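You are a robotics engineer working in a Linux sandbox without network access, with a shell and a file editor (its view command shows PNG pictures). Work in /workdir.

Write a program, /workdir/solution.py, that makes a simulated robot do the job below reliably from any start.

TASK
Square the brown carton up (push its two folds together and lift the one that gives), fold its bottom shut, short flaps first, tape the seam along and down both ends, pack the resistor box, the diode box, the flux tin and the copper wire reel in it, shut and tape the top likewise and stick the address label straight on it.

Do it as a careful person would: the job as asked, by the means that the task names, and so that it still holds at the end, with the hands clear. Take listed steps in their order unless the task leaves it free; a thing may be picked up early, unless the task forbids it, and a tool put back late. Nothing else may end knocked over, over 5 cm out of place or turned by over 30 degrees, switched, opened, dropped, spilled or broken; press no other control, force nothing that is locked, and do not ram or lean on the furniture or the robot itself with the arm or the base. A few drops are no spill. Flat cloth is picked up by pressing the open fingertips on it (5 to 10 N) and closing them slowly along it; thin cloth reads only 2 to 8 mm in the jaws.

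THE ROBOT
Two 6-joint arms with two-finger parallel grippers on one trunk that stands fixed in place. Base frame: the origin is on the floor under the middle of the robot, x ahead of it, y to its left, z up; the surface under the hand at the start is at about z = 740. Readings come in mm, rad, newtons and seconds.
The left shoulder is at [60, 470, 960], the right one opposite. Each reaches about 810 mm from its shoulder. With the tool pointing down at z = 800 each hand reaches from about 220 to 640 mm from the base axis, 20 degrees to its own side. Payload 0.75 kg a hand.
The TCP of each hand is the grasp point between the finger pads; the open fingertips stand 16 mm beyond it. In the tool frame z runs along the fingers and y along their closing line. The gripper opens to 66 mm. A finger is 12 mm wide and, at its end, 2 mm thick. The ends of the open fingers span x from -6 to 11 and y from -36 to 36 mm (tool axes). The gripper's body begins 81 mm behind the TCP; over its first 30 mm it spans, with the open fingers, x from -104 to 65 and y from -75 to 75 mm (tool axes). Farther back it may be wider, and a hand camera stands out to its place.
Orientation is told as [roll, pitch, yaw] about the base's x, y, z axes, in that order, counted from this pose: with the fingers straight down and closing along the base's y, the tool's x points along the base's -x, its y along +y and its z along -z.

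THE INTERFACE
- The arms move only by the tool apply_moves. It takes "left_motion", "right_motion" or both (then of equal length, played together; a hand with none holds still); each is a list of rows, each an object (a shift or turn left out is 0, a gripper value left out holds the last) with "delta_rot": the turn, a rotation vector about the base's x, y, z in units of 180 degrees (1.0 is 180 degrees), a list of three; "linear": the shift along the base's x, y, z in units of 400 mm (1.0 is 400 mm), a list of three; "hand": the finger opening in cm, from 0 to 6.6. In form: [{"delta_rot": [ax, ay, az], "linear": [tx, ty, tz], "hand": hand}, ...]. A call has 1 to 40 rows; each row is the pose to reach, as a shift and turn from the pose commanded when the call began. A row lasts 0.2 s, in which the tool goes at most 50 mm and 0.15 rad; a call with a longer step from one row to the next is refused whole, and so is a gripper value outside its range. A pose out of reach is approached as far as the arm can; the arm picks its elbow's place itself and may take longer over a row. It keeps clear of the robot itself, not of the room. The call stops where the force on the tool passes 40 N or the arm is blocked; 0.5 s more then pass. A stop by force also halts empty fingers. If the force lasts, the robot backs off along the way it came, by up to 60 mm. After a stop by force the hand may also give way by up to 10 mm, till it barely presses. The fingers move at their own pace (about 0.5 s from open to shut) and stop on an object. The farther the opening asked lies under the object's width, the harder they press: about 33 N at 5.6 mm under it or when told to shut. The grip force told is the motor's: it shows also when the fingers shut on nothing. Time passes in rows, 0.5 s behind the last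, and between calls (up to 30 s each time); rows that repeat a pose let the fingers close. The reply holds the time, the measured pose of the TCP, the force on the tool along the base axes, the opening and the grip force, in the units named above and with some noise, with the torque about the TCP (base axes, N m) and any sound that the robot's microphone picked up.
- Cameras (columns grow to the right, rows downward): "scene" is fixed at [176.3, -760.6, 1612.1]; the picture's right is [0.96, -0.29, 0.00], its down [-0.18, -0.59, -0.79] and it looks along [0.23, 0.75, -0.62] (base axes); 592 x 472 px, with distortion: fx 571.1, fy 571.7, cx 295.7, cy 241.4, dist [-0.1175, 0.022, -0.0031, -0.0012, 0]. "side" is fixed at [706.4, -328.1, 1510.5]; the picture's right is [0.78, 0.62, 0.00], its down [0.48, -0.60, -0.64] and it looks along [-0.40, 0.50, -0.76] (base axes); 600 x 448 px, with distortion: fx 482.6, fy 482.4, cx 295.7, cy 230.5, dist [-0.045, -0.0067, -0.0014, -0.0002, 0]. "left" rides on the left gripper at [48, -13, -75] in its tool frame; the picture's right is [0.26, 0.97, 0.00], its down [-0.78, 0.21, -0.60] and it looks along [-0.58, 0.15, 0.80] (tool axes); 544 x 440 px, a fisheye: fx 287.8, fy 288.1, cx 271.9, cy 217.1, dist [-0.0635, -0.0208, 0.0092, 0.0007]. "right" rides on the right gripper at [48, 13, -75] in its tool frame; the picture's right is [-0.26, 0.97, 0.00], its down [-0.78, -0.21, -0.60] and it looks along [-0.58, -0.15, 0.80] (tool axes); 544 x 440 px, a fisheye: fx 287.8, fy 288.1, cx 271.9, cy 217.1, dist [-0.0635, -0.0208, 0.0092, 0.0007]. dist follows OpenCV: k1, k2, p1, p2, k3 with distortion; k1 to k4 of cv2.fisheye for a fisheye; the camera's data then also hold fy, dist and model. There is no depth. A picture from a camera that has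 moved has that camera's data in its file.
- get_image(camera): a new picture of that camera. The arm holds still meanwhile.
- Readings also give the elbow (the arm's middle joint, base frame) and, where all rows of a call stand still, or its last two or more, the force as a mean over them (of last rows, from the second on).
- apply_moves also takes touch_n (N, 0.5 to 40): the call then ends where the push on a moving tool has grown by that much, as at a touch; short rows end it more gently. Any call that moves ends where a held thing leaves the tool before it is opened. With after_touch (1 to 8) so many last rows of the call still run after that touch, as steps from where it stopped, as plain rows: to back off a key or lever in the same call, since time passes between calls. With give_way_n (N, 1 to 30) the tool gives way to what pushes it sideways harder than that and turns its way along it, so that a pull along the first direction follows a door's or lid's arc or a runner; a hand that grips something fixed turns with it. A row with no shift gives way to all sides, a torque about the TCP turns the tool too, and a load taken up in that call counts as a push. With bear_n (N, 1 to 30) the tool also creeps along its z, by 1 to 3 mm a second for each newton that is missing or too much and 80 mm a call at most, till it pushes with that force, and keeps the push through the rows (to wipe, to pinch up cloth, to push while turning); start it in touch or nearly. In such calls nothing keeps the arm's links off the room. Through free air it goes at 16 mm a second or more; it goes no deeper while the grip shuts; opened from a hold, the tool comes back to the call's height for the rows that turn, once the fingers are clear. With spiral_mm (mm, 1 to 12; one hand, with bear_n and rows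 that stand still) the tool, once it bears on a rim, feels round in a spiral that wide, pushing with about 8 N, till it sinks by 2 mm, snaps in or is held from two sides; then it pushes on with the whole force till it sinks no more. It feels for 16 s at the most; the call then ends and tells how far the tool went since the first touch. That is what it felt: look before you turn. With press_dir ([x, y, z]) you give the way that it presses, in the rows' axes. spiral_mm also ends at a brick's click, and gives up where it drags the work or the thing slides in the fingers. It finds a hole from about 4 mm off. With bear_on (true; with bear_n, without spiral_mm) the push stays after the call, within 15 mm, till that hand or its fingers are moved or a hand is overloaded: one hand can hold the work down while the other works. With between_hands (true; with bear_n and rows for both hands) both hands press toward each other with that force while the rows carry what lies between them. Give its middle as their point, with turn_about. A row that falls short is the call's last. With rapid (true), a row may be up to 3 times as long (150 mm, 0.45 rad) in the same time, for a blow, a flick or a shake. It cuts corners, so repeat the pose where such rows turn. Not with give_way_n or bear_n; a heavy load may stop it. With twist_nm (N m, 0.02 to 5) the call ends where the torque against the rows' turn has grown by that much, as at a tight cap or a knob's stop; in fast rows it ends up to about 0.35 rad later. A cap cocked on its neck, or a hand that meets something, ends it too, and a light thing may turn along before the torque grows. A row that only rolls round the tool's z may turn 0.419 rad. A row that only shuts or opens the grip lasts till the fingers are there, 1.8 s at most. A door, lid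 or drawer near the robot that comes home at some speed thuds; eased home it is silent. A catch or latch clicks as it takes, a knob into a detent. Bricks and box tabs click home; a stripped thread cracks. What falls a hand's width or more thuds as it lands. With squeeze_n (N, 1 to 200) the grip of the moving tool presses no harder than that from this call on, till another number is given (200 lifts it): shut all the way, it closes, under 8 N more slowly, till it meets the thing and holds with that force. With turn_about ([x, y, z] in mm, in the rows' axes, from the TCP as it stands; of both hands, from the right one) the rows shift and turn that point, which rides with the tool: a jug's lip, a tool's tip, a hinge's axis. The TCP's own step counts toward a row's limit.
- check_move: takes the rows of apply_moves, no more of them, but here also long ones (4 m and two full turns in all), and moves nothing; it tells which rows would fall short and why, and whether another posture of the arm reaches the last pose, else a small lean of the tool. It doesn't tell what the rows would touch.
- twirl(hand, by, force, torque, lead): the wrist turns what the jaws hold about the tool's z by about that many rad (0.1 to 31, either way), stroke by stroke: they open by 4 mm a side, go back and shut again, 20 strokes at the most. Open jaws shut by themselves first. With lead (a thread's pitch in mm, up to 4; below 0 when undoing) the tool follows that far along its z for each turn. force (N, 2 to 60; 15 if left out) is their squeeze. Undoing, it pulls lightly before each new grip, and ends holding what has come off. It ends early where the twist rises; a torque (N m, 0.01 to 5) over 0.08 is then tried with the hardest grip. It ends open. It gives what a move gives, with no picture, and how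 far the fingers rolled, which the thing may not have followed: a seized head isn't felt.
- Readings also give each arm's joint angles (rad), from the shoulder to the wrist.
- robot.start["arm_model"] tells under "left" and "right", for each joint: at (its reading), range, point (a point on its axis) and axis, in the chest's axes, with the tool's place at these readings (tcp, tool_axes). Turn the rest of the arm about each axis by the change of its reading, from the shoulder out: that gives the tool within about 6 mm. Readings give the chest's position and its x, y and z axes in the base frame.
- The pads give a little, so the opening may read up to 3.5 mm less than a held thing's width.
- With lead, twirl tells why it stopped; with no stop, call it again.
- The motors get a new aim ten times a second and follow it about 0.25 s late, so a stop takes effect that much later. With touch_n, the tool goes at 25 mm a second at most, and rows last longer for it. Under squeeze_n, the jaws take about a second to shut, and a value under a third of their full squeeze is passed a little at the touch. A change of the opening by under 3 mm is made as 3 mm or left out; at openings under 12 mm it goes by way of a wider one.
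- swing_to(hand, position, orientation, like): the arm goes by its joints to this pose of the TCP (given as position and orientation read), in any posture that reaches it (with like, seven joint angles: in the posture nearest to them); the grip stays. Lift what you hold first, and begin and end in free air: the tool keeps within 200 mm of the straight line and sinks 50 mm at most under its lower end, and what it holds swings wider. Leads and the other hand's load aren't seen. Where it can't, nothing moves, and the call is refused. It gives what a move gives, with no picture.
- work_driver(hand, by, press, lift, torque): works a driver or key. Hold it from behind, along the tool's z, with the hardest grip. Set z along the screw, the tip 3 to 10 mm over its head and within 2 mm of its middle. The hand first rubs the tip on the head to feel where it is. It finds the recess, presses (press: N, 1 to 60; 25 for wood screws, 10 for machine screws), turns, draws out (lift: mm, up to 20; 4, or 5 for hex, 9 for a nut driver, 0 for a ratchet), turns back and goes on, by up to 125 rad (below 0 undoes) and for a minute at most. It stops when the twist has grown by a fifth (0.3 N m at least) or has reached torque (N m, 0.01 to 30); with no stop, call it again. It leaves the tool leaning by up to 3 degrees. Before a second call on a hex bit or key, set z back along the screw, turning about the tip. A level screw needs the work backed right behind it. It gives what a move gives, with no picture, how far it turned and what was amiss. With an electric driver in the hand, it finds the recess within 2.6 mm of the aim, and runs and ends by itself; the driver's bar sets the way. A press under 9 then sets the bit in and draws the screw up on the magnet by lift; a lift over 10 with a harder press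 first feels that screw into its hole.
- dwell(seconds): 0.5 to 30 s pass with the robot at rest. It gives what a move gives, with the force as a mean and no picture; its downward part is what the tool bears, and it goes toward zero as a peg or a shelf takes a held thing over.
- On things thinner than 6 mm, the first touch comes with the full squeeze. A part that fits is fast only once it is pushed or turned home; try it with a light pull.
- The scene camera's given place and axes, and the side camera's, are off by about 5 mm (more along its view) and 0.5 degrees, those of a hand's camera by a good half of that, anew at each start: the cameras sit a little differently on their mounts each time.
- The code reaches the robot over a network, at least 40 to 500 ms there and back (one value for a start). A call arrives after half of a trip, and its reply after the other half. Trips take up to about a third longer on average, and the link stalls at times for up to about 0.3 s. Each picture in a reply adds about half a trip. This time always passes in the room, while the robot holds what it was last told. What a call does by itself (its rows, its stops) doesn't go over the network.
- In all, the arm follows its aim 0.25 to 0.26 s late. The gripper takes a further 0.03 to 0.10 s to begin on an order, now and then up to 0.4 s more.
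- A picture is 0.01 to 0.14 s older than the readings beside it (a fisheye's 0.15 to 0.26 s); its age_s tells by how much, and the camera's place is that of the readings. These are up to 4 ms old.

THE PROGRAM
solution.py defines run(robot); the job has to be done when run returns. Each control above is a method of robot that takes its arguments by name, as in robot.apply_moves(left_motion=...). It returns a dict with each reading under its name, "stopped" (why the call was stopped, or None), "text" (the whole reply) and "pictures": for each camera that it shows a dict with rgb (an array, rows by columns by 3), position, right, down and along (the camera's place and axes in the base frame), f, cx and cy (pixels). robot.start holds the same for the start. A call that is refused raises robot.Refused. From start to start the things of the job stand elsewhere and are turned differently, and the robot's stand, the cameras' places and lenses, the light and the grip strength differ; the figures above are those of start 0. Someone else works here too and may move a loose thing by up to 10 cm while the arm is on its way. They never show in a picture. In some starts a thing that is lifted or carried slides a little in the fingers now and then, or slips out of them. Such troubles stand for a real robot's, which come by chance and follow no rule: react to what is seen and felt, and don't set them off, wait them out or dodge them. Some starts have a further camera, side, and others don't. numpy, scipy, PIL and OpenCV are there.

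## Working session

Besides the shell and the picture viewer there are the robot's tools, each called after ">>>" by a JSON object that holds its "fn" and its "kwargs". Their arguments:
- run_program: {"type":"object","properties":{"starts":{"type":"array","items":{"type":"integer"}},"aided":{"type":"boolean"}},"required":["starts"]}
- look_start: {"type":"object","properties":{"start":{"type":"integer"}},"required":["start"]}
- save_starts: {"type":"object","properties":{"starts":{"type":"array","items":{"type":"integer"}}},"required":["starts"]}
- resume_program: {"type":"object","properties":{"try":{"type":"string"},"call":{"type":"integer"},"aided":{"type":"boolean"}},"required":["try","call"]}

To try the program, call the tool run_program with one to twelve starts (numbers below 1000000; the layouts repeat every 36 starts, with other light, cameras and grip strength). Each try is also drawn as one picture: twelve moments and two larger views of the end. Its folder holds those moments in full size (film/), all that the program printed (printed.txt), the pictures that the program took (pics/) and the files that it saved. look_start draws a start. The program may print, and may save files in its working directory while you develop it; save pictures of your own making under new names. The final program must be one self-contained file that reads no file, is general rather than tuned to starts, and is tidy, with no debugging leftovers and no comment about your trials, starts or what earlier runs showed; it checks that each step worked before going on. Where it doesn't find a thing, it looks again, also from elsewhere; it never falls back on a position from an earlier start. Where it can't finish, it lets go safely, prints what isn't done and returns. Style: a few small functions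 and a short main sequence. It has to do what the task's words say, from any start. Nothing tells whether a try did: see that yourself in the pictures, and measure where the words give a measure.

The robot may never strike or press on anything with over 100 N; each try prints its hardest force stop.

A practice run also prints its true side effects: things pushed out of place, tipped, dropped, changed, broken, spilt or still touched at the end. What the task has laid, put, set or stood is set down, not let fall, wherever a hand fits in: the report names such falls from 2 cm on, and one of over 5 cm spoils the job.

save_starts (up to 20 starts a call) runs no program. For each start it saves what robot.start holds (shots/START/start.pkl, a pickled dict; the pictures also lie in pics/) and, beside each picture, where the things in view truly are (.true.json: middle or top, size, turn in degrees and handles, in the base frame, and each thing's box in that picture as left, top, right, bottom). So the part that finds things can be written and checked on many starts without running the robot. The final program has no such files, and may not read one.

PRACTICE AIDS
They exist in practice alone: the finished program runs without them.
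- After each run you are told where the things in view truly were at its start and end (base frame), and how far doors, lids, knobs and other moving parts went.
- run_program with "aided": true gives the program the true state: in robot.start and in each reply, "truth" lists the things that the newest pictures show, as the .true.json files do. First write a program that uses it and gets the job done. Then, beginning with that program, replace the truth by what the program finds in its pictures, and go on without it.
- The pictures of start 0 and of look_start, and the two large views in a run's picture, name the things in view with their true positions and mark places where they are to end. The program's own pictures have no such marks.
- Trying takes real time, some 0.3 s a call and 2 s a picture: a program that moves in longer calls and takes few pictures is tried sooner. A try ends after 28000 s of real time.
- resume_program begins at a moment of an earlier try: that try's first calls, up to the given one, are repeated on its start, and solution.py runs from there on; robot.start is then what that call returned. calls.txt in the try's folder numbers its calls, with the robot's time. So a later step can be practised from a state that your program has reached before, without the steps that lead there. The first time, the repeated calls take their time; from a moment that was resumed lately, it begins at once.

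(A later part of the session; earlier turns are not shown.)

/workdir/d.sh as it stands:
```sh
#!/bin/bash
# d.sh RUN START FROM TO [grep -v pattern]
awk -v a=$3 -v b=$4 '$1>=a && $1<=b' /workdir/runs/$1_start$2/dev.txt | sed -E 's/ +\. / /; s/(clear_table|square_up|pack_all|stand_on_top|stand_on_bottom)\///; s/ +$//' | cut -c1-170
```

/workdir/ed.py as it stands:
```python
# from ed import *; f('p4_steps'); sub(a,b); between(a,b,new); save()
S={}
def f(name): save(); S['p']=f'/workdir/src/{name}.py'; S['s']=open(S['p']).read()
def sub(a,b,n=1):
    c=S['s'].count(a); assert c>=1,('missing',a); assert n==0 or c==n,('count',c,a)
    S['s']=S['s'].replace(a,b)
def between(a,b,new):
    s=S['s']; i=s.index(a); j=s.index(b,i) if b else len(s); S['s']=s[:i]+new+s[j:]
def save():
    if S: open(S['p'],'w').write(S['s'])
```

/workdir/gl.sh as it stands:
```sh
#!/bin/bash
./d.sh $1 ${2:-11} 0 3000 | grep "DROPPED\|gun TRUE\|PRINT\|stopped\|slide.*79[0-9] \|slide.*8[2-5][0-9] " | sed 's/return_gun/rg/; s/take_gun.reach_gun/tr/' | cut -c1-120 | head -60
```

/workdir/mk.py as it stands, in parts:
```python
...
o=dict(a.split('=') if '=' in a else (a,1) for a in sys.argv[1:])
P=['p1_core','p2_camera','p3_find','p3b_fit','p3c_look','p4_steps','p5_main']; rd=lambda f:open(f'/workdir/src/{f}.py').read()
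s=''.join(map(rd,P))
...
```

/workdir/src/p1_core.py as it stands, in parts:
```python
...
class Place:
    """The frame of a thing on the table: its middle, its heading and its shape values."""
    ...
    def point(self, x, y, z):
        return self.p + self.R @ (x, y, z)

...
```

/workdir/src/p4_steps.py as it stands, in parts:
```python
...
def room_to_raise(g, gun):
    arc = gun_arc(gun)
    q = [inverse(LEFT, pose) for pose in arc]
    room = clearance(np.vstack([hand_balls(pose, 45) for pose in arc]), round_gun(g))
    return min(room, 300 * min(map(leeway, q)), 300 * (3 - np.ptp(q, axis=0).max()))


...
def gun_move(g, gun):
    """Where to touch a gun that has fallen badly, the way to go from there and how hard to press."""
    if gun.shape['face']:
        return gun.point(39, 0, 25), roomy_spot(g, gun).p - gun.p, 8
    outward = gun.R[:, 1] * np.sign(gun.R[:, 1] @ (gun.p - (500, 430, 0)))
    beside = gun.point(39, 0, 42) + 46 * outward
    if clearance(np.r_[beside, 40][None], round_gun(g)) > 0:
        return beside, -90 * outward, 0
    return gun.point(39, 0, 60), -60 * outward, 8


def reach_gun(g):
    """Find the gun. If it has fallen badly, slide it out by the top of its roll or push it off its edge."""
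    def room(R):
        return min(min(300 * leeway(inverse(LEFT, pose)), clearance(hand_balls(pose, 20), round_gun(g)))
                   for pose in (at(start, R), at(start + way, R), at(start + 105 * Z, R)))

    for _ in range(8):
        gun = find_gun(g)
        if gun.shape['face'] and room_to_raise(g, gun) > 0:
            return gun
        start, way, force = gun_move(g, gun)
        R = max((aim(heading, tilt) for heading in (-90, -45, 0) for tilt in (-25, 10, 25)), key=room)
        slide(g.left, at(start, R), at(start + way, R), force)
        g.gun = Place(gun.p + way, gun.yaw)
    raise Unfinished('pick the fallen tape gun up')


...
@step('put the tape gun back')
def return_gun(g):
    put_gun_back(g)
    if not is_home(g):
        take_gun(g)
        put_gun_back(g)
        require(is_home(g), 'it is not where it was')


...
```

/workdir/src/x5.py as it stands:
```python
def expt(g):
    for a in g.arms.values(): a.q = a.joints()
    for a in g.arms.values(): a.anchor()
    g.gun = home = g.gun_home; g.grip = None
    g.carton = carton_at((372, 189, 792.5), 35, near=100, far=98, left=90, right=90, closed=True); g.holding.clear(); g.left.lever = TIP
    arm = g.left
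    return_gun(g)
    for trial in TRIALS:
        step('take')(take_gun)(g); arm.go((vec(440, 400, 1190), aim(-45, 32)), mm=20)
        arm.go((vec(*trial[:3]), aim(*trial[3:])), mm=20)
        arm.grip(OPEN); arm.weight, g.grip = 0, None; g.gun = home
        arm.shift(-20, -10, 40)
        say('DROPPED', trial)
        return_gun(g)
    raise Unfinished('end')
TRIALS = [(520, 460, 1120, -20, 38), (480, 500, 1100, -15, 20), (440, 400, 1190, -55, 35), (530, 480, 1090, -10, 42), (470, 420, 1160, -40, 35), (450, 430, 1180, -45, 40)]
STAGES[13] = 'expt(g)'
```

```bash
cd /workdir; ./gl.sh 113 1010
```

```text
687 rg/is_home/find_gun gun TRUE 573,408,789 y129 t90 GOT None q1 4.8s
690 rg/is_home/find_gun gun TRUE 573,408,789 y129 t90 GOT 590,401,785 y127 f0 q86 4.4s
693 rg/tr/find_gun gun TRUE 573,408,789 y129 t90 GOT 586,405,785 y127 f0 q72 4.7s
696 rg/tr/slide t1885 l 598,464,848 e2,0,-1 F2,0,2 w20
697 rg/tr/slide t1886 l 601,464,846 e-2,0,1 F-7,-1,1 w20
698 rg/tr/slide t1887 l 598,464,847 e1,0,0 F7,-1,-2 w20
699 rg/tr/slide t1889 l 605,465,840 e-5,-1,-12 F2,0,11 w20
700 rg/tr/slide t1892 l 535,412,839 e-7,-3,-11 F7,1,5 w20
704 rg/tr/find_gun gun TRUE 504,353,789 y137 t90 GOT 515,351,785 y133 f0 q69 4.5s
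706 rg/tr/slide t1908 l 456,347,850 e-1,1,-3 F1,0,3 w20
707 rg/tr/slide t1909 l 455,347,847 e0,1,0 F1,1,6 w20
708 rg/tr/slide t1910 l 461,345,846 e-5,3,-19 F-7,4,35 w19
709 rg/tr/slide t1913 l 521,407,827 e0,3,0 F-7,-3,2 w20
713 rg/tr/find_gun gun TRUE 579,445,789 y156 t90 GOT 590,442,785 y148 f0 q70 4.5s
715 rg/tr/slide t1929 l 581,503,848 e0,-2,-1 F2,1,2 w20
716 rg/tr/slide t1930 l 581,501,846 e0,0,1 F0,1,4 w20
717 rg/tr/slide t1932 l 588,502,839 e-6,0,-12 F2,2,12 w20
718 rg/tr/slide t1935 l 537,426,831 e-3,-1,-4 F6,2,2 w20
722 rg/tr/find_gun gun TRUE 518,369,789 y155 t90 GOT 528,365,785 y150 f0 q69 4.7s
724 rg/tr/slide t1950 l 469,346,848 e2,-1,-1 F1,0,3 w20
725 rg/tr/slide t1951 l 472,345,846 e-1,0,1 F-5,0,3 w20
726 rg/tr/slide t1953 l 478,343,844 e-6,2,-17 F-4,1,23 w19
727 rg/tr/slide t1956 l 524,413,844 e-7,10,-17 F-7,-5,16 w20
731 rg/tr/find_gun gun TRUE 565,444,789 y153 t90 GOT 576,441,785 y148 f0 q73 4.4s
733 rg/tr/slide t1973 l 565,501,850 e2,-1,-3 F2,0,3 w20
734 rg/tr/slide t1974 l 568,501,845 e-1,-1,2 F-8,-1,0 w20
735 rg/tr/slide t1975 l 567,500,846 e0,0,1 F6,0,-1 w20
736 rg/tr/slide t1976 l 569,501,828 e-2,-1,-1 F0,0,3 w20
737 rg/tr/slide t1979 l 520,425,827 e-1,-1,0 F7,1,-1 w20
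741 rg/tr/find_gun gun TRUE 533,381,789 y179 t90 GOT 549,377,785 y-185 f0 q93 4.7s
743 rg/tr/slide t1996 l 505,335,846 e1,-1,1 F2,1,2 w20
744 rg/tr/slide t1997 l 506,334,846 e0,0,1 F-6,0,0 w20
745 rg/tr/slide t1999 l 508,332,834 e-2,2,-7 F2,-1,9 w20
746 rg/tr/slide t2002 l 517,419,834 e-3,5,-7 F-6,-4,7 w20
750 rg/tr/find_gun gun TRUE 541,469,789 y176 t90 GOT 556,464,785 y172 f0 q80 4.5s
752 rg/tr/slide t2019 l 524,515,848 e0,0,-1 F1,0,3 w20
753 rg/tr/slide t2021 l 529,521,838 e-5,-6,-11 F3,3,14 w20
754 rg/tr/slide t2024 l 515,432,834 e-3,-6,-7 F-4,5,8 w20
758 rg/tr/find_gun gun TRUE 531,398,789 y-158 t90 GOT 547,394,785 y-159 f0 q98 4.6s
760 rg/tr/slide t2041 l 527,337,849 e0,0,-2 F2,0,3 w20
761 rg/tr/slide t2042 l 528,337,846 e0,0,1 F2,0,2 w20
762 rg/tr/slide t2044 l 530,335,835 e-3,2,-8 F2,-2,12 w20
763 rg/tr/slide t2047 l 499,417,835 e-3,4,-8 F7,-1,4 w20
764 PRINT Not done: pick the fallen tape gun up stage 13
```

```bash
cd /workdir; python3 - <<'E'
from ed import *
f('p4_steps')
sub("beside = gun.point(39, 0, 42) + 46 * outward", "beside = gun.point(39, 0, 42) + 68 * outward")
sub("np.r_[beside, 40][None]", "np.r_[beside, 30][None]")
sub("return beside, -90 * outward, 0", "return beside, -100 * outward, 0")
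save()
E
python3 mk.py quit=12 resume='110_start1010:13' x=x5
```

```text
resume 110_start1010 call 682
```

>>> {"fn": "resume_program", "kwargs": {"try": "111_start1010", "call": 922, "aided": true}}

```text
start 1010: the program ran to its end; ended at 3528 s after 743 calls; force stops 0; side effects: none; picture: runs/114_start1010/film.png
truly, at the start (base frame, mm): resistor box middle [321.0, 31.0, 755.0], turned 27.0 degrees; brown carton inside top [404.0, 357.0, 818.0], turned -88.0 degrees; diode box middle [442.0, 46.0, 754.0], turned -68.0 degrees; flux tin middle [444.0, -86.0, 753.0], turned -33.0 degrees; copper wire reel middle [354.0, -105.0, 756.0], turned 40.0 degrees; address label middle [545.0, -37.0, 815.0], turned -79.0 degrees; brown carton left bottom flap middle [363.0, 391.0, 748.0], turned to 0.0 degrees (shut 90.0, open 0.0); brown carton left wall middle [448.0, 393.0, 748.0], turned to 2.0 degrees (shut 90.0, open 0.0); brown carton front bottom flap middle [360.0, 356.0, 742.0], turned to 0.0 degrees (shut 90.0, open 0.0); red tape gun middle [456.0, 549.0, 769.0], turned -1.0 degrees; brown carton left top flap middle [533.0, 395.0, 748.0], turned to 0.0 degrees (shut 90.0, open 0.0); brown carton front top flap middle [538.0, 360.0, 742.0], turned to 0.0 degrees (shut 90.0, open 0.0); blue banana plug middle [391.0, -188.0, 746.0], turned 90.0 degrees; black banana plug middle [329.0, -191.0, 746.0], turned 90.0 degrees; label feeder middle [570.0, -32.0, 777.0], turned -79.0 degrees; brown carton right bottom flap middle [369.0, 171.0, 744.0], turned to -0.0 degrees (shut 90.0, open 0.0)
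truly, at the end (base frame, mm): brown carton middle [371.0, 50.0, 792.0], turned -175.0 degrees; brown carton inside top [365.0, 126.0, 748.0], turned -175.0 degrees; address label middle [545.0, -37.0, 815.0], turned -79.0 degrees; red tape gun middle [462.0, 545.0, 769.0], turned 0.0 degrees; green banana plug middle [298.0, -224.0, 746.0], turned 90.0 degrees; red banana plug middle [360.0, -226.0, 746.0], turned 90.0 degrees; black banana plug middle [329.0, -191.0, 746.0], turned 90.0 degrees; blue banana plug middle [391.0, -188.0, 746.0], turned 90.0 degrees; yellow banana plug middle [422.0, -222.0, 746.0], turned 90.0 degrees; brown carton back wall middle [352.0, 202.0, 792.0], turned to 92.5 degrees (shut 90.0, open 0.0); brown carton back top flap middle [355.0, 164.0, 843.0], turned to 90.2 degrees (shut 90.0, open 0.0); brown carton left top flap middle [435.0, 131.0, 834.0], turned to 98.0 degrees (shut 90.0, open 0.0); brown carton right top flap middle [288.0, 122.0, 835.0], turned to 95.7 degrees (shut 90.0, open 0.0); brown carton back bottom flap middle [355.0, 164.0, 742.0], turned to 90.0 degrees (shut 90.0, open 0.0); brown carton left wall middle [473.0, 135.0, 792.0], turned to 87.5 degrees (shut 90.0, open 0.0); wiring chart middle [688.0, -390.0, 894.0], turned -90.0 degrees
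truly, parts that move: brown carton left bottom flap turns from 90 (shut) to 0 (open) degrees: 0 at the start, 0 to 89.7 on the way, 89.7 at the end; brown carton left wall turns from 90 (shut) to 0 (open) degrees: 2 at the start, 2 to 87.5 on the way, 87.5 at the end; brown carton front bottom flap turns from 90 (shut) to 0 (open) degrees: 0 at the start, 0 to 0 on the way, 0 at the end; brown carton left top flap turns from 90 (shut) to 0 (open) degrees: 0 at the start, 0 to 98.2 on the way, 98 at the end; brown carton front top flap turns from 90 (shut) to 0 (open) degrees: 0 at the start, 0 to 90.5 on the way, 90.5 at the end; brown carton right bottom flap turns from 90 (shut) to 0 (open) degrees: -0 at the start, -0 to -0 on the way, -0 at the end; brown carton back top flap turns from 90 (shut) to 0 (open) degrees: 90.2 at the start, 90.2 to 90.2 on the way, 90.2 at the end; brown carton back wall turns from 90 (shut) to 0 (open) degrees: 92.5 at the start, 92.5 to 92.5 on the way, 92.5 at the end
764 take: stopped in row 14 (left hand): the held thing left the tool; the commanded pose is now the measured one
835 put the tape gun back: stopped in row 4 (left hand): the held thing left the tool; the commanded pose is now the measured one
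1119 put the tape gun back: a pose was out of reach
1425 Not done: end stage 13
```

```bash
cd /workdir; ./gl.sh 114 1010
```

```text
687 rg/is_home/find_gun gun TRUE 573,408,789 y129 t90 GOT None q1 6.6s
690 rg/is_home/find_gun gun TRUE 573,408,789 y129 t90 GOT 589,401,785 y127 f0 q87 6.8s
693 rg/tr/find_gun gun TRUE 573,408,789 y129 t90 GOT 586,405,785 y126 f0 q72 6.6s
696 rg/tr/slide t1892 l 616,477,847 e1,0,0 F2,0,2 w20
697 rg/tr/slide t1893 l 618,478,827 e0,-1,0 F2,-1,3 w20
698 rg/tr/slide t1897 l 538,419,830 e-1,-2,-3 F7,0,0 w20
702 rg/tr/find_gun gun TRUE 517,361,789 y153 t90 GOT 528,358,785 y145 f0 q68 7.0s
704 rg/tr/slide t1915 l 458,326,849 e0,-1,-2 F1,-1,2 w20
705 rg/tr/slide t1916 l 458,324,846 e0,0,1 F2,1,3 w20
706 rg/tr/slide t1918 l 458,323,827 e0,2,0 F2,0,4 w20
707 rg/tr/slide t1921 l 515,405,826 e-1,1,1 F-7,-1,0 w20
711 rg/tr/find_gun gun TRUE 574,473,769 y132 t0 GOT 585,466,769 y131 f1 q138 3.1s
715 rg/tr/slide t1941 l 473,490,799 e1,0,-5 F9,0,9 w21
719 rg/tr/find_gun gun TRUE 502,474,769 y141 t0 GOT 514,468,769 y141 f1 q138 3.1s
750 rg/is_home/find_gun gun TRUE 463,546,769 y-1 t0 GOT 475,542,769 y-1 f1 q157 3.5s
753 tr/find_gun gun TRUE 463,546,769 y-1 t0 GOT 475,541,769 y-1 f1 q154 3.0s
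762 take_gun t2041 l 468,447,1136 e-22,-51,40 F0,-1,1 w0 stopped in row 14 (left hand): the held thing left the tool; th
764 PRINT take: stopped in row 14 (left hand): the held thing left the tool; the commanded pose is now the measured one
771 tr/find_gun gun TRUE 425,503,769 y-35 t0 GOT 436,499,769 y-35 f1 q141 3.3s
795 DROPPED (520, 460, 1120, -20, 38)
798 rg/is_home/find_gun gun TRUE 593,373,767 y145 t176 GOT None q1 6.7s
801 rg/is_home/find_gun gun TRUE 593,373,767 y145 t176 GOT 608,365,767 y142 f-1 q102 4.9s
804 rg/tr/find_gun gun TRUE 593,373,767 y145 t176 GOT 608,365,767 y142 f-1 q110 4.9s
813 rg/tr/find_gun gun TRUE 472,405,769 y146 t180 GOT 488,399,767 y144 f-1 q118 5.1s
833 rg/put_gun_back t2177 l 448,391,1183 e-1,2,-6 F2,0,2 w0 stopped in row 4 (left hand): the held thing left the tool; 
835 PRINT put the tape gun back: stopped in row 4 (left hand): the held thing left the tool; the commanded pose is now t
842 rg/is_home/find_gun gun TRUE 435,429,827 y-120 t90 GOT None q42 7.1s
845 rg/is_home/find_gun gun TRUE 435,429,827 y-120 t90 GOT None q56 6.7s
848 rg/is_home/find_gun gun TRUE 435,429,827 y-120 t90 GOT None q46 7.2s
851 rg/is_home/find_gun gun TRUE 435,429,827 y-120 t90 GOT None q31 6.9s
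854 rg/is_home/find_gun gun TRUE 435,429,827 y-120 t90 GOT None q47 6.9s
857 rg/is_home/find_gun gun TRUE 435,429,827 y-120 t90 GOT 441,399,785 y-123 f0 q63 7.0s
860 rg/tr/find_gun gun TRUE 435,429,827 y-120 t90 GOT 468,433,785 y-130 f0 q63 7.1s
863 rg/tr/slide t2268 l 391,447,848 e-1,0,-1 F1,0,3 w20
864 rg/tr/slide t2269 l 390,447,827 e1,0,0 F2,0,2 w20
865 rg/tr/slide t2273 l 467,384,827 e0,-1,0 F-5,1,1 w20
869 rg/tr/find_gun gun TRUE 504,367,827 y-160 t90 GOT 520,373,785 y-154 f0 q101 6.8s
871 rg/tr/slide t2293 l 515,295,848 e-1,-1,-1 F2,0,2 w20
872 rg/tr/slide t2294 l 515,295,845 e0,-1,2 F0,0,1 w20
873 rg/tr/slide t2295 l 514,294,848 e0,1,-1 F0,0,-4 w20
874 rg/tr/slide t2297 l 514,294,829 e0,0,-2 F2,-1,2 w20
875 rg/tr/slide t2300 l 472,382,830 e-1,3,-3 F6,-1,1 w20
879 rg/tr/find_gun gun TRUE 475,436,827 y-154 t90 GOT 493,433,785 y-157 f0 q64 7.3s
881 rg/tr/slide t2319 l 428,481,847 e2,-1,0 F2,0,2 w20
882 rg/tr/slide t2321 l 431,480,846 e-1,0,1 F-6,-1,0 w20
883 rg/tr/slide t2322 l 431,480,827 e0,0,0 F1,0,2 w20
884 rg/tr/slide t2326 l 470,388,827 e0,0,0 F-6,2,0 w20
888 rg/tr/find_gun gun TRUE 503,381,827 y-144 t90 GOT 523,392,785 y-140 f0 q73 7.3s
890 rg/tr/slide t2345 l 537,315,849 e0,0,-2 F2,0,2 w20
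891 rg/tr/slide t2346 l 537,315,844 e0,0,3 F2,-1,2 w20
892 rg/tr/slide t2347 l 536,315,846 e1,0,1 F6,-1,-3 w20
893 rg/tr/slide t2348 l 537,316,828 e0,-1,-1 F2,0,2 w20
894 rg/tr/slide t2352 l 472,388,828 e0,4,-1 F6,-2,0 w20
898 rg/tr/find_gun gun TRUE 552,431,789 y173 t90 GOT None q59 6.9s
901 rg/tr/find_gun gun TRUE 552,431,789 y173 t90 GOT None q18 7.0s
904 rg/tr/find_gun gun TRUE 552,431,789 y173 t90 GOT 535,428,785 y172 f0 q60 7.0s
906 rg/tr/slide t2392 l 505,501,848 e1,0,-1 F2,0,1 w20
907 rg/tr/slide t2394 l 504,501,827 e1,0,0 F0,0,2 w20
908 rg/tr/slide t2397 l 491,404,828 e0,-1,-1 F6,0,0 w20
912 rg/tr/find_gun gun TRUE 547,386,789 y-154 t90 GOT 563,382,785 y-157 f0 q80 7.3s
```

```bash
cd /workdir; ./d.sh 114 1010 912 3000 | grep "DROPPED\|gun TRUE\|PRINT\|stopped" | sed 's/return_gun/rg/; s/take_gun.reach_gun/tr/' | cut -c1-110 | head -70; ./d.sh 114 1010 1100 1122 | cut -c1-150
```

```text
912 rg/tr/find_gun gun TRUE 547,386,789 y-154 t90 GOT 563,382,785 y-157 f0 q80 7.3s
922 rg/tr/find_gun gun TRUE 508,490,769 y-177 t0 GOT 520,483,769 y-178 f1 q143 3.4s
930 rg/tr/find_gun gun TRUE 433,389,769 y-178 t0 GOT 445,383,769 y-179 f1 q144 3.5s
965 rg/is_home/find_gun gun TRUE 462,545,769 y0 t0 GOT 475,541,769 y-1 f1 q158 3.6s
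968 tr/find_gun gun TRUE 462,545,769 y0 t0 GOT 475,541,769 y-1 f1 q156 3.4s
991 DROPPED (480, 500, 1100, -15, 20)
994 rg/is_home/find_gun gun TRUE 614,452,769 y73 t0 GOT None q29 7.0s
997 rg/is_home/find_gun gun TRUE 614,452,769 y73 t0 GOT None q33 7.2s
1000 rg/is_home/find_gun gun TRUE 614,452,769 y73 t0 GOT 624,444,769 y72 f1 q115 3.5s
1003 rg/tr/find_gun gun TRUE 614,452,769 y73 t0 GOT 625,446,769 y72 f1 q148 3.6s
1013 rg/tr/find_gun gun TRUE 508,451,769 y73 t0 GOT 518,446,769 y72 f1 q147 3.4s
1044 rg/is_home/find_gun gun TRUE 463,545,769 y1 t0 GOT 475,541,769 y0 f1 q158 3.7s
1047 tr/find_gun gun TRUE 463,545,769 y1 t0 GOT 475,540,769 y0 f1 q158 3.3s
1068 DROPPED (440, 400, 1190, -55, 35)
1071 rg/is_home/find_gun gun TRUE 490,476,789 y-128 t90 GOT None q40 8.1s
1074 rg/is_home/find_gun gun TRUE 490,476,789 y-128 t90 GOT None q53 7.3s
1077 rg/is_home/find_gun gun TRUE 490,476,789 y-128 t90 GOT 508,463,785 y-120 f0 q64 7.2s
1080 rg/tr/find_gun gun TRUE 490,476,789 y-128 t90 GOT 506,471,785 y-126 f0 q77 7.6s
1089 rg/tr/find_gun gun TRUE 550,434,789 y-128 t90 GOT 563,428,785 y-128 f0 q89 7.7s
1097 rg/tr/find_gun gun TRUE 483,472,789 y-136 t90 GOT 500,465,785 y-132 f0 q69 6.6s
1106 rg/tr/find_gun gun TRUE 538,429,789 y-127 t90 GOT 553,425,785 y-126 f0 q93 6.8s
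1114 rg/tr/find_gun gun TRUE 473,483,769 y-170 t0 GOT 486,476,769 y-170 f1 q147 3.2s
1119 PRINT put the tape gun back: a pose was out of reach
1128 rg/is_home/find_gun gun TRUE 473,483,769 y-170 t0 GOT 486,476,769 y-170 f1 q145 3.6s
1130 rg/tr/find_gun gun TRUE 473,483,769 y-170 t0 GOT 486,476,769 y-170 f1 q146 3.5s
1139 rg/tr/find_gun gun TRUE 463,435,769 y-169 t0 GOT 476,428,769 y-170 f1 q144 3.4s
1170 rg/is_home/find_gun gun TRUE 464,544,769 y0 t0 GOT 476,540,769 y-0 f1 q160 3.5s
1173 tr/find_gun gun TRUE 464,544,769 y0 t0 GOT 476,539,769 y-0 f1 q156 3.4s
1198 DROPPED (530, 480, 1090, -10, 42)
1201 rg/is_home/find_gun gun TRUE 477,535,789 y-38 t90 GOT 500,537,785 y-31 f0 q99 7.1s
1204 rg/tr/find_gun gun TRUE 477,535,789 y-38 t90 GOT 500,536,785 y-32 f0 q88 7.1s
1215 rg/tr/find_gun gun TRUE 399,455,769 y-65 t0 GOT 410,451,769 y-66 f1 q139 3.5s
1245 rg/is_home/find_gun gun TRUE 462,544,769 y0 t0 GOT 475,540,769 y-0 f1 q160 3.6s
1248 tr/find_gun gun TRUE 462,544,769 y0 t0 GOT 475,540,769 y-0 f1 q156 3.8s
1268 DROPPED (470, 420, 1160, -40, 35)
1271 rg/is_home/find_gun gun TRUE 556,515,789 y-129 t90 GOT None q38 7.5s
1274 rg/is_home/find_gun gun TRUE 556,515,789 y-129 t90 GOT None q37 7.5s
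1277 rg/is_home/find_gun gun TRUE 556,515,789 y-129 t90 GOT 578,500,785 y-119 f0 q68 6.9s
1280 rg/tr/find_gun gun TRUE 556,515,789 y-129 t90 GOT 573,509,785 y-127 f0 q77 7.8s
1290 rg/tr/find_gun gun TRUE 495,550,789 y-146 t90 GOT 514,546,785 y-145 f0 q78 7.4s
1299 rg/tr/find_gun gun TRUE 551,477,789 y-139 t90 GOT 566,474,785 y-139 f0 q92 7.6s
1308 rg/tr/find_gun gun TRUE 498,547,769 y-158 t0 GOT 511,541,769 y-158 f1 q148 3.7s
1317 rg/tr/find_gun gun TRUE 461,482,769 y-157 t0 GOT 474,476,769 y-158 f1 q146 3.5s
1351 rg/is_home/find_gun gun TRUE 461,545,769 y-2 t0 GOT 474,541,769 y-2 f1 q156 3.1s
1354 tr/find_gun gun TRUE 461,545,769 y-2 t0 GOT 474,541,769 y-2 f1 q155 3.1s
1378 DROPPED (450, 430, 1180, -45, 40)
1381 rg/is_home/find_gun gun TRUE 525,572,769 y-175 t0 GOT 539,565,769 y-176 f1 q148 3.3s
1384 rg/tr/find_gun gun TRUE 525,572,769 y-175 t0 GOT 539,565,769 y-176 f1 q143 3.3s
1394 rg/tr/find_gun gun TRUE 433,407,769 y-173 t0 GOT 444,401,769 y-174 f1 q143 3.6s
1425 rg/is_home/find_gun gun TRUE 462,545,769 y0 t0 GOT 474,541,769 y-0 f1 q159 3.6s
1425 PRINT Not done: end stage 13
1100 return_gun/take_gun/reach_gun/slide t2827 l 425,482,846 e-1,0,1 F-4,0,2 w20
1101 return_gun/take_gun/reach_gun/slide t2829 l 423,483,826 e1,-1,1 F0,1,3 w20
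1102 return_gun/take_gun/reach_gun/slide t2832 l 499,417,826 e-1,-2,1 F-7,1,1 w20
1103 return_gun/take_gun/reach_gun/slide t2834 l 498,414,924 e0,1,3 F0,0,-3 w20
1104 return_gun/take_gun/reach_gun/find_gun t2837 l 479,355,1010 e0,0,0 F-1,0,-4 w66
1106 return_gun/take_gun/reach_gun/find_gun gun TRUE 538,429,789 y-127 t90 GOT 553,425,785 y-126 f0 q93 6.8s
1107 return_gun/take_gun/reach_gun/slide t2847 l 584,353,933 e0,0,-1 F2,-1,2 w20
1108 return_gun/take_gun/reach_gun/slide t2848 l 583,354,847 e1,-1,0 F2,-1,1 w20
1109 return_gun/take_gun/reach_gun/slide t2850 l 584,354,828 e0,-1,-1 F2,0,2 w20
1110 return_gun/take_gun/reach_gun/slide t2854 l 503,412,827 e0,0,0 F6,-1,-2 w20
1111 return_gun/take_gun/reach_gun/slide t2855 l 504,412,926 e-1,0,1 F0,0,-4 w20
1112 return_gun/take_gun/reach_gun/find_gun t2857 l 380,439,1010 e-2,2,0 F0,-1,-3 w66
1114 return_gun/take_gun/reach_gun/find_gun gun TRUE 473,483,769 y-170 t0 GOT 486,476,769 y-170 f1 q147 3.2s
1115 return_gun/take_gun t2868 l 568,490,930 e2,0,-1 F-7,0,-2 w45
1116 return_gun/take_gun t2870 l 570,507,792 e-1,3,-2 F2,0,2 w45
1117 return_gun/take_gun t2871 l 570,507,792 e0,3,-2 F2,0,2 w45  left hand out of reach, approached as far as the arm can: row 1 (row 1: joint 6 at it
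1118 return_gun/take_gun t2871 l 568,507,792 e1,0,0 F-4,0,-1 w45
1119 return_gun/take_gun t2872 r 289,-301,1024 e0,0,0 F-1,0,0 w20
1119 PRINT put the tape gun back: a pose was out of reach
1120 withdraw/release t2873 l 570,507,792 e0,0,0 F5,0,-1 w45
1121 withdraw/release t2875 l 570,506,792 e0,0,0 F-1,0,-1 w60
1122 withdraw/release t2877 l 570,507,902 e0,0,-1 F-1,0,-3 w60
```

```bash
cd /workdir; python3 - <<'E'
from ed import *
f('p4_steps')
sub("beside = gun.point(39, 0, 42) + 68 * outward", "beside = gun.point(39, 0, 5) + 68 * outward")
sub("return beside, -100 * outward, 0", "return beside, 70 * Z - 100 * outward, 0")
sub("room_to_raise(g, gun) > 0", "room_to_raise(g, gun) > 6")
sub("g.gun = Place(gun.p + way, gun.yaw)", "g.gun = Place(gun.p + way * (1, 1, 0), gun.yaw)")
save()
E
sed -i 's/^TRIALS = .*/TRIALS = [(440, 400, 1190, -55, 35), (530, 480, 1090, -10, 42), (470, 420, 1160, -40, 35), (460, 410, 1170, -48, 35), (480, 430, 1150, -35, 32), (440, 400, 1190, -45, 38)]/' src/x5.py
python3 mk.py quit=12 resume='110_start1010:13' x=x5
```

```text
resume 110_start1010 call 682
```

>>> {"fn": "resume_program", "kwargs": {"try": "111_start1010", "call": 922, "aided": true}}

```text
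start 1010: the program ran to its end; ended at 3186 s after 631 calls; force stops 2, the hardest at 42 N; side effects: none; picture: runs/115_start1010/film.png
truly, at the start (base frame, mm): resistor box middle [321.0, 31.0, 755.0], turned 27.0 degrees; brown carton inside top [404.0, 357.0, 818.0], turned -88.0 degrees; diode box middle [442.0, 46.0, 754.0], turned -68.0 degrees; flux tin middle [444.0, -86.0, 753.0], turned -33.0 degrees; copper wire reel middle [354.0, -105.0, 756.0], turned 40.0 degrees; address label middle [545.0, -37.0, 815.0], turned -79.0 degrees; brown carton left bottom flap middle [363.0, 391.0, 748.0], turned to 0.0 degrees (shut 90.0, open 0.0); brown carton left wall middle [448.0, 393.0, 748.0], turned to 2.0 degrees (shut 90.0, open 0.0); brown carton front bottom flap middle [360.0, 356.0, 742.0], turned to 0.0 degrees (shut 90.0, open 0.0); red tape gun middle [456.0, 549.0, 769.0], turned -1.0 degrees; brown carton left top flap middle [533.0, 395.0, 748.0], turned to 0.0 degrees (shut 90.0, open 0.0); brown carton front top flap middle [538.0, 360.0, 742.0], turned to 0.0 degrees (shut 90.0, open 0.0); blue banana plug middle [391.0, -188.0, 746.0], turned 90.0 degrees; black banana plug middle [329.0, -191.0, 746.0], turned 90.0 degrees; label feeder middle [570.0, -32.0, 777.0], turned -79.0 degrees; brown carton right bottom flap middle [369.0, 171.0, 744.0], turned to -0.0 degrees (shut 90.0, open 0.0)
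truly, at the end (base frame, mm): brown carton middle [386.0, 88.0, 792.0], turned -159.0 degrees; brown carton inside top [359.0, 159.0, 748.0], turned -159.0 degrees; address label middle [545.0, -37.0, 815.0], turned -79.0 degrees; red tape gun middle [460.0, 546.0, 769.0], turned -1.0 degrees; green banana plug middle [298.0, -224.0, 746.0], turned 90.0 degrees; red banana plug middle [360.0, -226.0, 746.0], turned 90.0 degrees; black banana plug middle [329.0, -191.0, 746.0], turned 90.0 degrees; blue banana plug middle [391.0, -188.0, 746.0], turned 90.0 degrees; yellow banana plug middle [422.0, -222.0, 746.0], turned 90.0 degrees; brown carton back wall middle [325.0, 229.0, 792.0], turned to 92.5 degrees (shut 90.0, open 0.0); brown carton back top flap middle [339.0, 193.0, 843.0], turned to 90.2 degrees (shut 90.0, open 0.0); brown carton left top flap middle [425.0, 184.0, 834.0], turned to 98.2 degrees (shut 90.0, open 0.0); brown carton left wall middle [460.0, 199.0, 792.0], turned to 87.5 degrees (shut 90.0, open 0.0); brown carton back bottom flap middle [339.0, 193.0, 742.0], turned to 90.0 degrees (shut 90.0, open 0.0); brown carton front top flap middle [373.0, 123.0, 843.0], turned to 90.5 degrees (shut 90.0, open 0.0); brown carton right top flap middle [286.0, 133.0, 835.0], turned to 95.7 degrees (shut 90.0, open 0.0)
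truly, parts that move: brown carton left bottom flap turns from 90 (shut) to 0 (open) degrees: 0 at the start, 0 to 0 on the way, 0 at the end; brown carton left wall turns from 90 (shut) to 0 (open) degrees: 2 at the start, 2 to 87.5 on the way, 87.5 at the end; brown carton front bottom flap turns from 90 (shut) to 0 (open) degrees: 0 at the start, 0 to 0 on the way, 0 at the end; brown carton left top flap turns from 90 (shut) to 0 (open) degrees: 0 at the start, 0 to 98.2 on the way, 98.2 at the end; brown carton front top flap turns from 90 (shut) to 0 (open) degrees: 0 at the start, 0 to 90.5 on the way, 90.5 at the end; brown carton right bottom flap turns from 90 (shut) to 0 (open) degrees: -0 at the start, -0 to -0 on the way, -0 at the end; brown carton back top flap turns from 90 (shut) to 0 (open) degrees: 90.2 at the start, 90.2 to 90.2 on the way, 90.2 at the end; brown carton back wall turns from 90 (shut) to 0 (open) degrees: 92.5 at the start, 92.5 to 92.5 on the way, 92.5 at the end
732 put the tape gun back: stopped in row 1 (left hand): the force on the tool passed its limit at 40 N (the readings are from after the stop); the commanded pose is now the measured one
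756 put the tape gun back: stopped in row 3 (left hand): the force on the tool passed its limit at 42 N (the readings are from after the stop); the commanded pose is now the measured one
1313 Not done: end stage 13
```

```bash
cd /workdir; ./d.sh 115 1010 0 3000 | grep "DROPPED\|gun TRUE.*GOT [0-9]\|PRINT\|stopped" | sed 's/return_gun/rg/; s/take_gun.reach_gun/tr/' | cut -c1-100 | head -70
```

```text
690 rg/is_home/find_gun gun TRUE 573,408,789 y129 t90 GOT 590,401,785 y126 f0 q86 7.0s
693 rg/tr/find_gun gun TRUE 573,408,789 y129 t90 GOT 586,405,785 y127 f0 q75 7.4s
708 rg/tr/find_gun gun TRUE 505,371,789 y139 t90 GOT 516,368,785 y132 f0 q78 7.6s
720 rg/tr/find_gun gun TRUE 520,399,789 y123 t90 GOT 531,395,785 y119 f0 q82 7.2s
730 rg/tr/slide t1961 l 578,461,814 e-94,-47,46 F-1,0,-1 w20 stopped in row 1 (left hand): the force
732 PRINT put the tape gun back: stopped in row 1 (left hand): the force on the tool passed its limi
741 rg/is_home/find_gun gun TRUE 519,399,789 y124 t90 GOT 538,398,785 y110 f0 q76 7.0s
744 rg/tr/find_gun gun TRUE 519,399,789 y124 t90 GOT 527,406,767 y121 f-1 q81 5.0s
754 rg/take_gun t2003 l 563,318,791 e-6,3,-32 F0,-1,0 w45 stopped in row 3 (left hand): the force on
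756 PRINT put the tape gun back: stopped in row 3 (left hand): the force on the tool passed its limi
765 rg/is_home/find_gun gun TRUE 518,400,789 y124 t90 GOT 533,399,785 y123 f0 q65 7.0s
768 rg/tr/find_gun gun TRUE 518,400,789 y124 t90 GOT 530,398,785 y115 f0 q78 6.9s
780 rg/tr/find_gun gun TRUE 468,384,789 y137 t90 GOT 481,383,785 y130 f0 q76 7.2s
789 rg/tr/find_gun gun TRUE 508,407,789 y150 t90 GOT 519,402,785 y147 f0 q70 7.4s
800 rg/tr/find_gun gun TRUE 583,502,769 y161 t0 GOT 595,494,769 y160 f1 q138 3.6s
810 rg/tr/find_gun gun TRUE 471,499,769 y165 t0 GOT 484,493,769 y164 f1 q139 3.6s
841 rg/is_home/find_gun gun TRUE 463,546,769 y0 t0 GOT 475,541,769 y-1 f1 q159 3.3s
844 tr/find_gun gun TRUE 463,546,769 y0 t0 GOT 475,541,769 y-1 f1 q156 3.5s
866 DROPPED (440, 400, 1190, -55, 35)
869 rg/is_home/find_gun gun TRUE 514,551,769 y-176 t0 GOT 527,545,769 y-177 f1 q148 3.5s
872 rg/tr/find_gun gun TRUE 514,551,769 y-176 t0 GOT 527,545,769 y-177 f1 q143 3.6s
880 rg/tr/find_gun gun TRUE 431,406,769 y-176 t0 GOT 443,400,769 y-177 f1 q142 3.6s
914 rg/is_home/find_gun gun TRUE 461,544,769 y0 t0 GOT 473,540,769 y-0 f1 q159 3.5s
917 tr/find_gun gun TRUE 461,544,769 y0 t0 GOT 473,539,769 y-0 f1 q157 3.4s
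937 DROPPED (530, 480, 1090, -10, 42)
949 rg/is_home/find_gun gun TRUE 539,446,789 y-162 t90 GOT 558,444,785 y-163 f0 q79 5.0s
952 rg/tr/find_gun gun TRUE 539,446,789 y-162 t90 GOT 555,441,785 y-163 f0 q117 4.5s
962 rg/tr/find_gun gun TRUE 504,564,769 y-180 t0 GOT 517,557,769 y-180 f1 q139 2.1s
971 rg/tr/find_gun gun TRUE 460,527,769 y-179 t0 GOT 473,521,769 y-180 f1 q139 2.1s
1004 rg/is_home/find_gun gun TRUE 462,547,769 y1 t0 GOT 474,542,769 y-0 f1 q158 3.3s
1007 tr/find_gun gun TRUE 462,547,769 y1 t0 GOT 474,542,769 y0 f1 q155 3.5s
1030 DROPPED (470, 420, 1160, -40, 35)
1033 rg/is_home/find_gun gun TRUE 522,316,767 y156 t176 GOT 539,308,767 y157 f-1 q91 4.9s
1036 rg/tr/find_gun gun TRUE 522,316,767 y156 t176 GOT 536,309,767 y152 f-1 q123 5.1s
1044 rg/tr/find_gun gun TRUE 466,384,767 y158 t176 GOT 481,378,767 y155 f-1 q116 5.2s
1077 rg/is_home/find_gun gun TRUE 461,547,769 y0 t0 GOT 473,542,769 y-1 f1 q156 3.5s
1080 tr/find_gun gun TRUE 461,547,769 y0 t0 GOT 474,543,769 y-1 f1 q155 3.7s
1102 DROPPED (460, 410, 1170, -48, 35)
1105 rg/is_home/find_gun gun TRUE 606,502,769 y166 t0 GOT 619,495,769 y165 f1 q132 3.4s
1108 rg/tr/find_gun gun TRUE 606,502,769 y166 t0 GOT 618,494,769 y165 f1 q137 3.6s
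1118 rg/tr/find_gun gun TRUE 452,496,769 y167 t0 GOT 464,490,769 y166 f1 q139 3.5s
1151 rg/is_home/find_gun gun TRUE 461,547,769 y-1 t0 GOT 473,542,769 y-1 f1 q158 3.5s
1154 tr/find_gun gun TRUE 461,547,769 y-1 t0 GOT 473,542,769 y-1 f1 q155 3.4s
1174 DROPPED (480, 430, 1150, -35, 32)
1180 rg/is_home/find_gun gun TRUE 497,413,827 y-117 t90 GOT 532,397,785 y-139 f0 q64 7.5s
1183 rg/tr/find_gun gun TRUE 497,413,827 y-117 t90 GOT 521,412,785 y-126 f0 q77 7.0s
1192 rg/tr/find_gun gun TRUE 464,548,769 y-161 t0 GOT 477,542,769 y-162 f1 q148 3.5s
1202 rg/tr/find_gun gun TRUE 458,483,769 y-161 t0 GOT 471,477,769 y-162 f1 q147 3.6s
1233 rg/is_home/find_gun gun TRUE 462,543,769 y1 t0 GOT 474,538,769 y0 f1 q159 3.6s
1236 tr/find_gun gun TRUE 462,543,769 y1 t0 GOT 475,539,769 y0 f1 q157 3.7s
1258 DROPPED (440, 400, 1190, -45, 38)
1264 rg/is_home/find_gun gun TRUE 550,495,769 y137 t0 GOT 561,488,769 y136 f1 q107 3.4s
1267 rg/tr/find_gun gun TRUE 550,495,769 y137 t0 GOT 562,488,769 y136 f1 q124 3.7s
1276 rg/tr/find_gun gun TRUE 489,477,769 y150 t0 GOT 500,470,769 y149 f1 q137 3.6s
1313 rg/is_home/find_gun gun TRUE 460,546,769 y-1 t0 GOT 473,541,769 y-1 f1 q155 3.7s
1313 PRINT Not done: end stage 13
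```

```bash
cd /workdir; ./d.sh 115 1010 693 735 | cut -c1-140; grep -n "^def aim" -A8 src/p1_core.py; grep -n "^def at" -A4 src/p1_core.py; grep -n "    def go" -A62 src/p1_core.py
```

```text
693 return_gun/take_gun/reach_gun/find_gun gun TRUE 573,408,789 y129 t90 GOT 586,405,785 y127 f0 q75 7.4s
694 return_gun/take_gun/reach_gun/slide t1890 r 290,-300,1030 e0,0,0 F0,-1,1 w20
695 return_gun/take_gun/reach_gun/slide t1892 l 616,476,894 e1,1,1 F0,0,2 w20
696 return_gun/take_gun/reach_gun/slide t1894 l 621,478,819 e-3,-1,-8 F4,0,11 w20
697 return_gun/take_gun/reach_gun/slide t1895 l 622,478,818 e-4,-1,-8 F2,0,15 w20
698 return_gun/take_gun/reach_gun/slide t1896 l 620,480,817 e-3,-2,-7 F3,2,19 w20
699 return_gun/take_gun/reach_gun/slide t1897 l 619,481,816 e-2,-3,-6 F4,3,21 w20
700 return_gun/take_gun/reach_gun/slide t1898 l 619,480,816 e-2,-2,-6 F4,4,23 w20
701 return_gun/take_gun/reach_gun/slide t1899 l 619,479,816 e-2,-2,-6 F3,5,24 w20
702 return_gun/take_gun/reach_gun/slide t1900 l 619,479,816 e-2,-2,-6 F2,6,23 w20
703 return_gun/take_gun/reach_gun/slide t1901 l 627,472,817 e-9,5,-27 F-1,2,34 w20
704 return_gun/take_gun/reach_gun/slide t1905 l 530,413,845 e6,4,15 F7,0,-2 w20
705 return_gun/take_gun/reach_gun/slide t1907 l 535,412,949 e2,5,11 F-1,0,-3 w20
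706 return_gun/take_gun/reach_gun/find_gun t1909 l 411,300,1005 e0,2,5 F0,0,-3 w66
708 return_gun/take_gun/reach_gun/find_gun gun TRUE 505,371,789 y139 t90 GOT 516,368,785 y132 f0 q78 7.6s
709 return_gun/take_gun/reach_gun/slide t1923 l 438,351,895 e2,1,0 F2,0,2 w20
710 return_gun/take_gun/reach_gun/slide t1924 l 440,350,814 e-1,1,-4 F0,0,8 w20
711 return_gun/take_gun/reach_gun/slide t1925 l 441,350,813 e-1,2,-3 F-1,-3,13 w20
712 return_gun/take_gun/reach_gun/slide t1926 l 441,350,813 e-1,2,-3 F-2,-3,18 w20
713 return_gun/take_gun/reach_gun/slide t1927 l 440,350,812 e0,2,-2 F-3,-3,18 w20
714 return_gun/take_gun/reach_gun/slide t1928 l 440,349,812 e-1,2,-2 F-9,-5,19 w20
715 return_gun/take_gun/reach_gun/slide t1930 l 435,357,779 e4,-6,11 F2,0,2 w20
716 return_gun/take_gun/reach_gun/slide t1934 l 512,423,852 e2,-4,8 F-7,-1,0 w20
717 return_gun/take_gun/reach_gun/slide t1935 l 513,422,952 e1,-4,8 F0,0,-2 w20
718 return_gun/take_gun/reach_gun/find_gun t1940 l 496,393,1011 e0,-1,0 F0,0,-3 w66
720 return_gun/take_gun/reach_gun/find_gun gun TRUE 520,399,789 y123 t90 GOT 531,395,785 y119 f0 q82 7.2s
721 return_gun/take_gun/reach_gun/slide t1951 l 570,463,896 e1,0,-1 F2,0,2 w20
722 return_gun/take_gun/reach_gun/slide t1952 l 573,464,817 e-2,-1,-7 F2,0,8 w20
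723 return_gun/take_gun/reach_gun/slide t1953 l 575,463,816 e-4,0,-6 F-3,1,10 w20
724 return_gun/take_gun/reach_gun/slide t1954 l 575,463,816 e-4,0,-6 F7,2,18 w20
725 return_gun/take_gun/reach_gun/slide t1955 l 575,463,815 e-3,-1,-5 F6,1,21 w20
726 return_gun/take_gun/reach_gun/slide t1956 l 574,463,815 e-3,-1,-5 F10,3,27 w20
727 return_gun/take_gun/reach_gun/slide t1957 l 574,464,816 e-3,-1,-5 F8,3,32 w20
728 return_gun/take_gun/reach_gun/slide t1959 l 574,464,816 e-3,-1,-5 F12,3,30 w20
729 return_gun/take_gun/reach_gun/slide t1960 l 578,462,815 e-7,1,-25 F0,1,39 w20
730 return_gun/take_gun/reach_gun/slide t1961 l 578,461,814 e-94,-47,46 F-1,0,-1 w20 stopped in row 1 (left hand): the force on the tool pas
731 return_gun/take_gun/reach_gun/slide t1962 l 578,461,814 e0,0,0 F2,0,-1 w20
732 return_gun/take_gun/reach_gun/slide t1963 r 289,-300,1025 e0,0,0 F0,0,0 w20
732 PRINT put the tape gun back: stopped in row 1 (left hand): the force on the tool passed its limit at 40 N (the readings are from after t
733 withdraw/release t1963 l 578,461,814 e0,0,0 F0,-1,-2 w20
734 withdraw/release t1965 l 578,461,815 e0,0,0 F1,-1,-1 w35
735 withdraw/release t1968 l 556,460,919 e-1,1,-1 F0,0,-4 w35
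55:def aim(heading, tilt, spin=0):
56-    """The tool leaning from straight down toward a heading, then spun about its fingers."""
57-    return turn(Z, heading) @ turn(Y, -tilt) @ DOWN @ turn(Z, spin)
58-
59-
60-def at(point, R, local=TIP):
61-    """The pose that puts a point of the tool, by default its tip, on a point of the room."""
62-    return vec(*point) - R @ local, R
63-
60:def at(point, R, local=TIP):
61-    """The pose that puts a point of the tool, by default its tip, on a point of the room."""
62-    return vec(*point) - R @ local, R
63-
64-
310:    def go(self, *poses, push=None, exact=False, **options):
311-        if push is not None:
312-            self.push = vec(*push)
313-        self.rig.move({self.hand: poses}, **options)
314-        if exact:
315-            self.rig.settle(self.hand)
316-
317-    def shift(self, x=0, y=0, z=0, **options):
318-        self.go((self.goal[0] + (x, y, z), self.goal[1]), **options)
319-
320-    def rise(self, height, local=TIP):
321-        higher = raised(self.goal, max(1, height - self.tip(local)[2]))
322-        self.go(within_reach(self.hand, higher, 570), push=(0, 0, 0))
323-
324-    def grip(self, width, hold=2):
325-        self.go(self.goal, width=width, hold=hold)
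326-
327-    def gauge(self):
328-        """A function of joint angles: the clearance from the room, the carton, the other arm and the limits."""
329-        other, = (arm_balls(arm.hand, arm.q) for arm in self.rig.arms.values() if arm is not self)
330-        blocks = ROOM + self.rig.blocks
331-
332-        def room(q):
333-            balls = arm_balls(self.hand, q)
334-            apart = norm(balls[:, None, :3] - other[:, :3]) - balls[:, None, 3] - other[:, 3]
335-            return min(clearance(balls, blocks), clearance(balls[:-2], BASES), apart.min(), 15 + 200 * leeway(q))
336-        return room
337-
338-    def travel(self, pose, width=None, mm=46):
339-        """Go through free air."""
340-        self.push = np.zeros(3)
341-        goal = inverse(self.hand, pose, self.q[4])
342-        if abs(goal - self.q).max() > 0.001 or width and abs(width - self.width()) > 3:
343-            path = joint_path(route(self.gauge(), self.q, goal), 0.13)
344-            self.go(*[forward(self.hand, q) for q in path], width=width, mm=mm, rad=0.14)
345-
346-
347-class Rig:
348-    """Both arms, the newest readings and what is known of the things on the table."""
349-
350-    def __init__(self, robot):
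351-        self.robot, self.last = robot, dict(robot.start)
352-        self.arms = {hand: Arm(self, hand) for hand in HANDS}
353-        self.left, self.right = self.arms.values()
354-        self.carton = self.seen = self.survey = self.label = self.taken = self.corner = None
355-        self.gun = self.gun_home = self.grip = None
356-        self.known, self.holding, self.sounds = {}, set(), ''
357-
358-    @property
359-    def blocks(self):
360-        return [block_of(self.carton)] if self.carton else []
361-
362-    def call(self, name, **arguments):
363-        try:
364-            self.last.update(getattr(self.robot, name)(**arguments))
365-        except self.robot.Refused as refusal:
366-            raise Setback(f'{name} was refused: {refusal}') from None
367-        self.sounds += ''.join(line for line in self.last['text'].split('\n') if 'heard' in line)
368-
369-    def wait(self, seconds):
370-        self.call('dwell', seconds=seconds)
371-
372-    def move(self, paths, width=None, mm=30, rad=0.11, hold=0):
--
404:    def go(self, *stations, exact=False, **options):
405-        """Move one hand or both through stations, each given as {hand: pose}."""
406-        self.move({hand: [station[hand] for station in stations] for hand in stations[0]}, **options)
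407-        if exact:
408-            self.settle(*stations[0])
409-
410-    def travel(self, station, width=None):
411-        """Bring the hands of a station to their poses, and any other free hand to its rest."""
412-        for hand in sorted(set(HANDS) - self.holding, key=lambda hand: (hand in station, hand)):
413-            self.arms[hand].travel(station.get(hand, REST[hand]), width if hand in station else None)
414-
415-    def settle(self, *hands):
416-        """Work off what friction has left of the way, in free air."""
417-        for allowed in (1.5, 1.8, 2.3, 3, 4, 5):
418-            errors = {hand: self.arms[hand].error() for hand in hands}
419-            off = [hand for hand, e in errors.items() if max(norm(e[:3]), norm(e[3:]) / 1.6) > allowed]
420-            if not off:
421-                return
422-            for hand in off:
423-                self.arms[hand].learn()
424-            self.move({hand: [self.arms[hand].goal] for hand in off}, hold=1)
```

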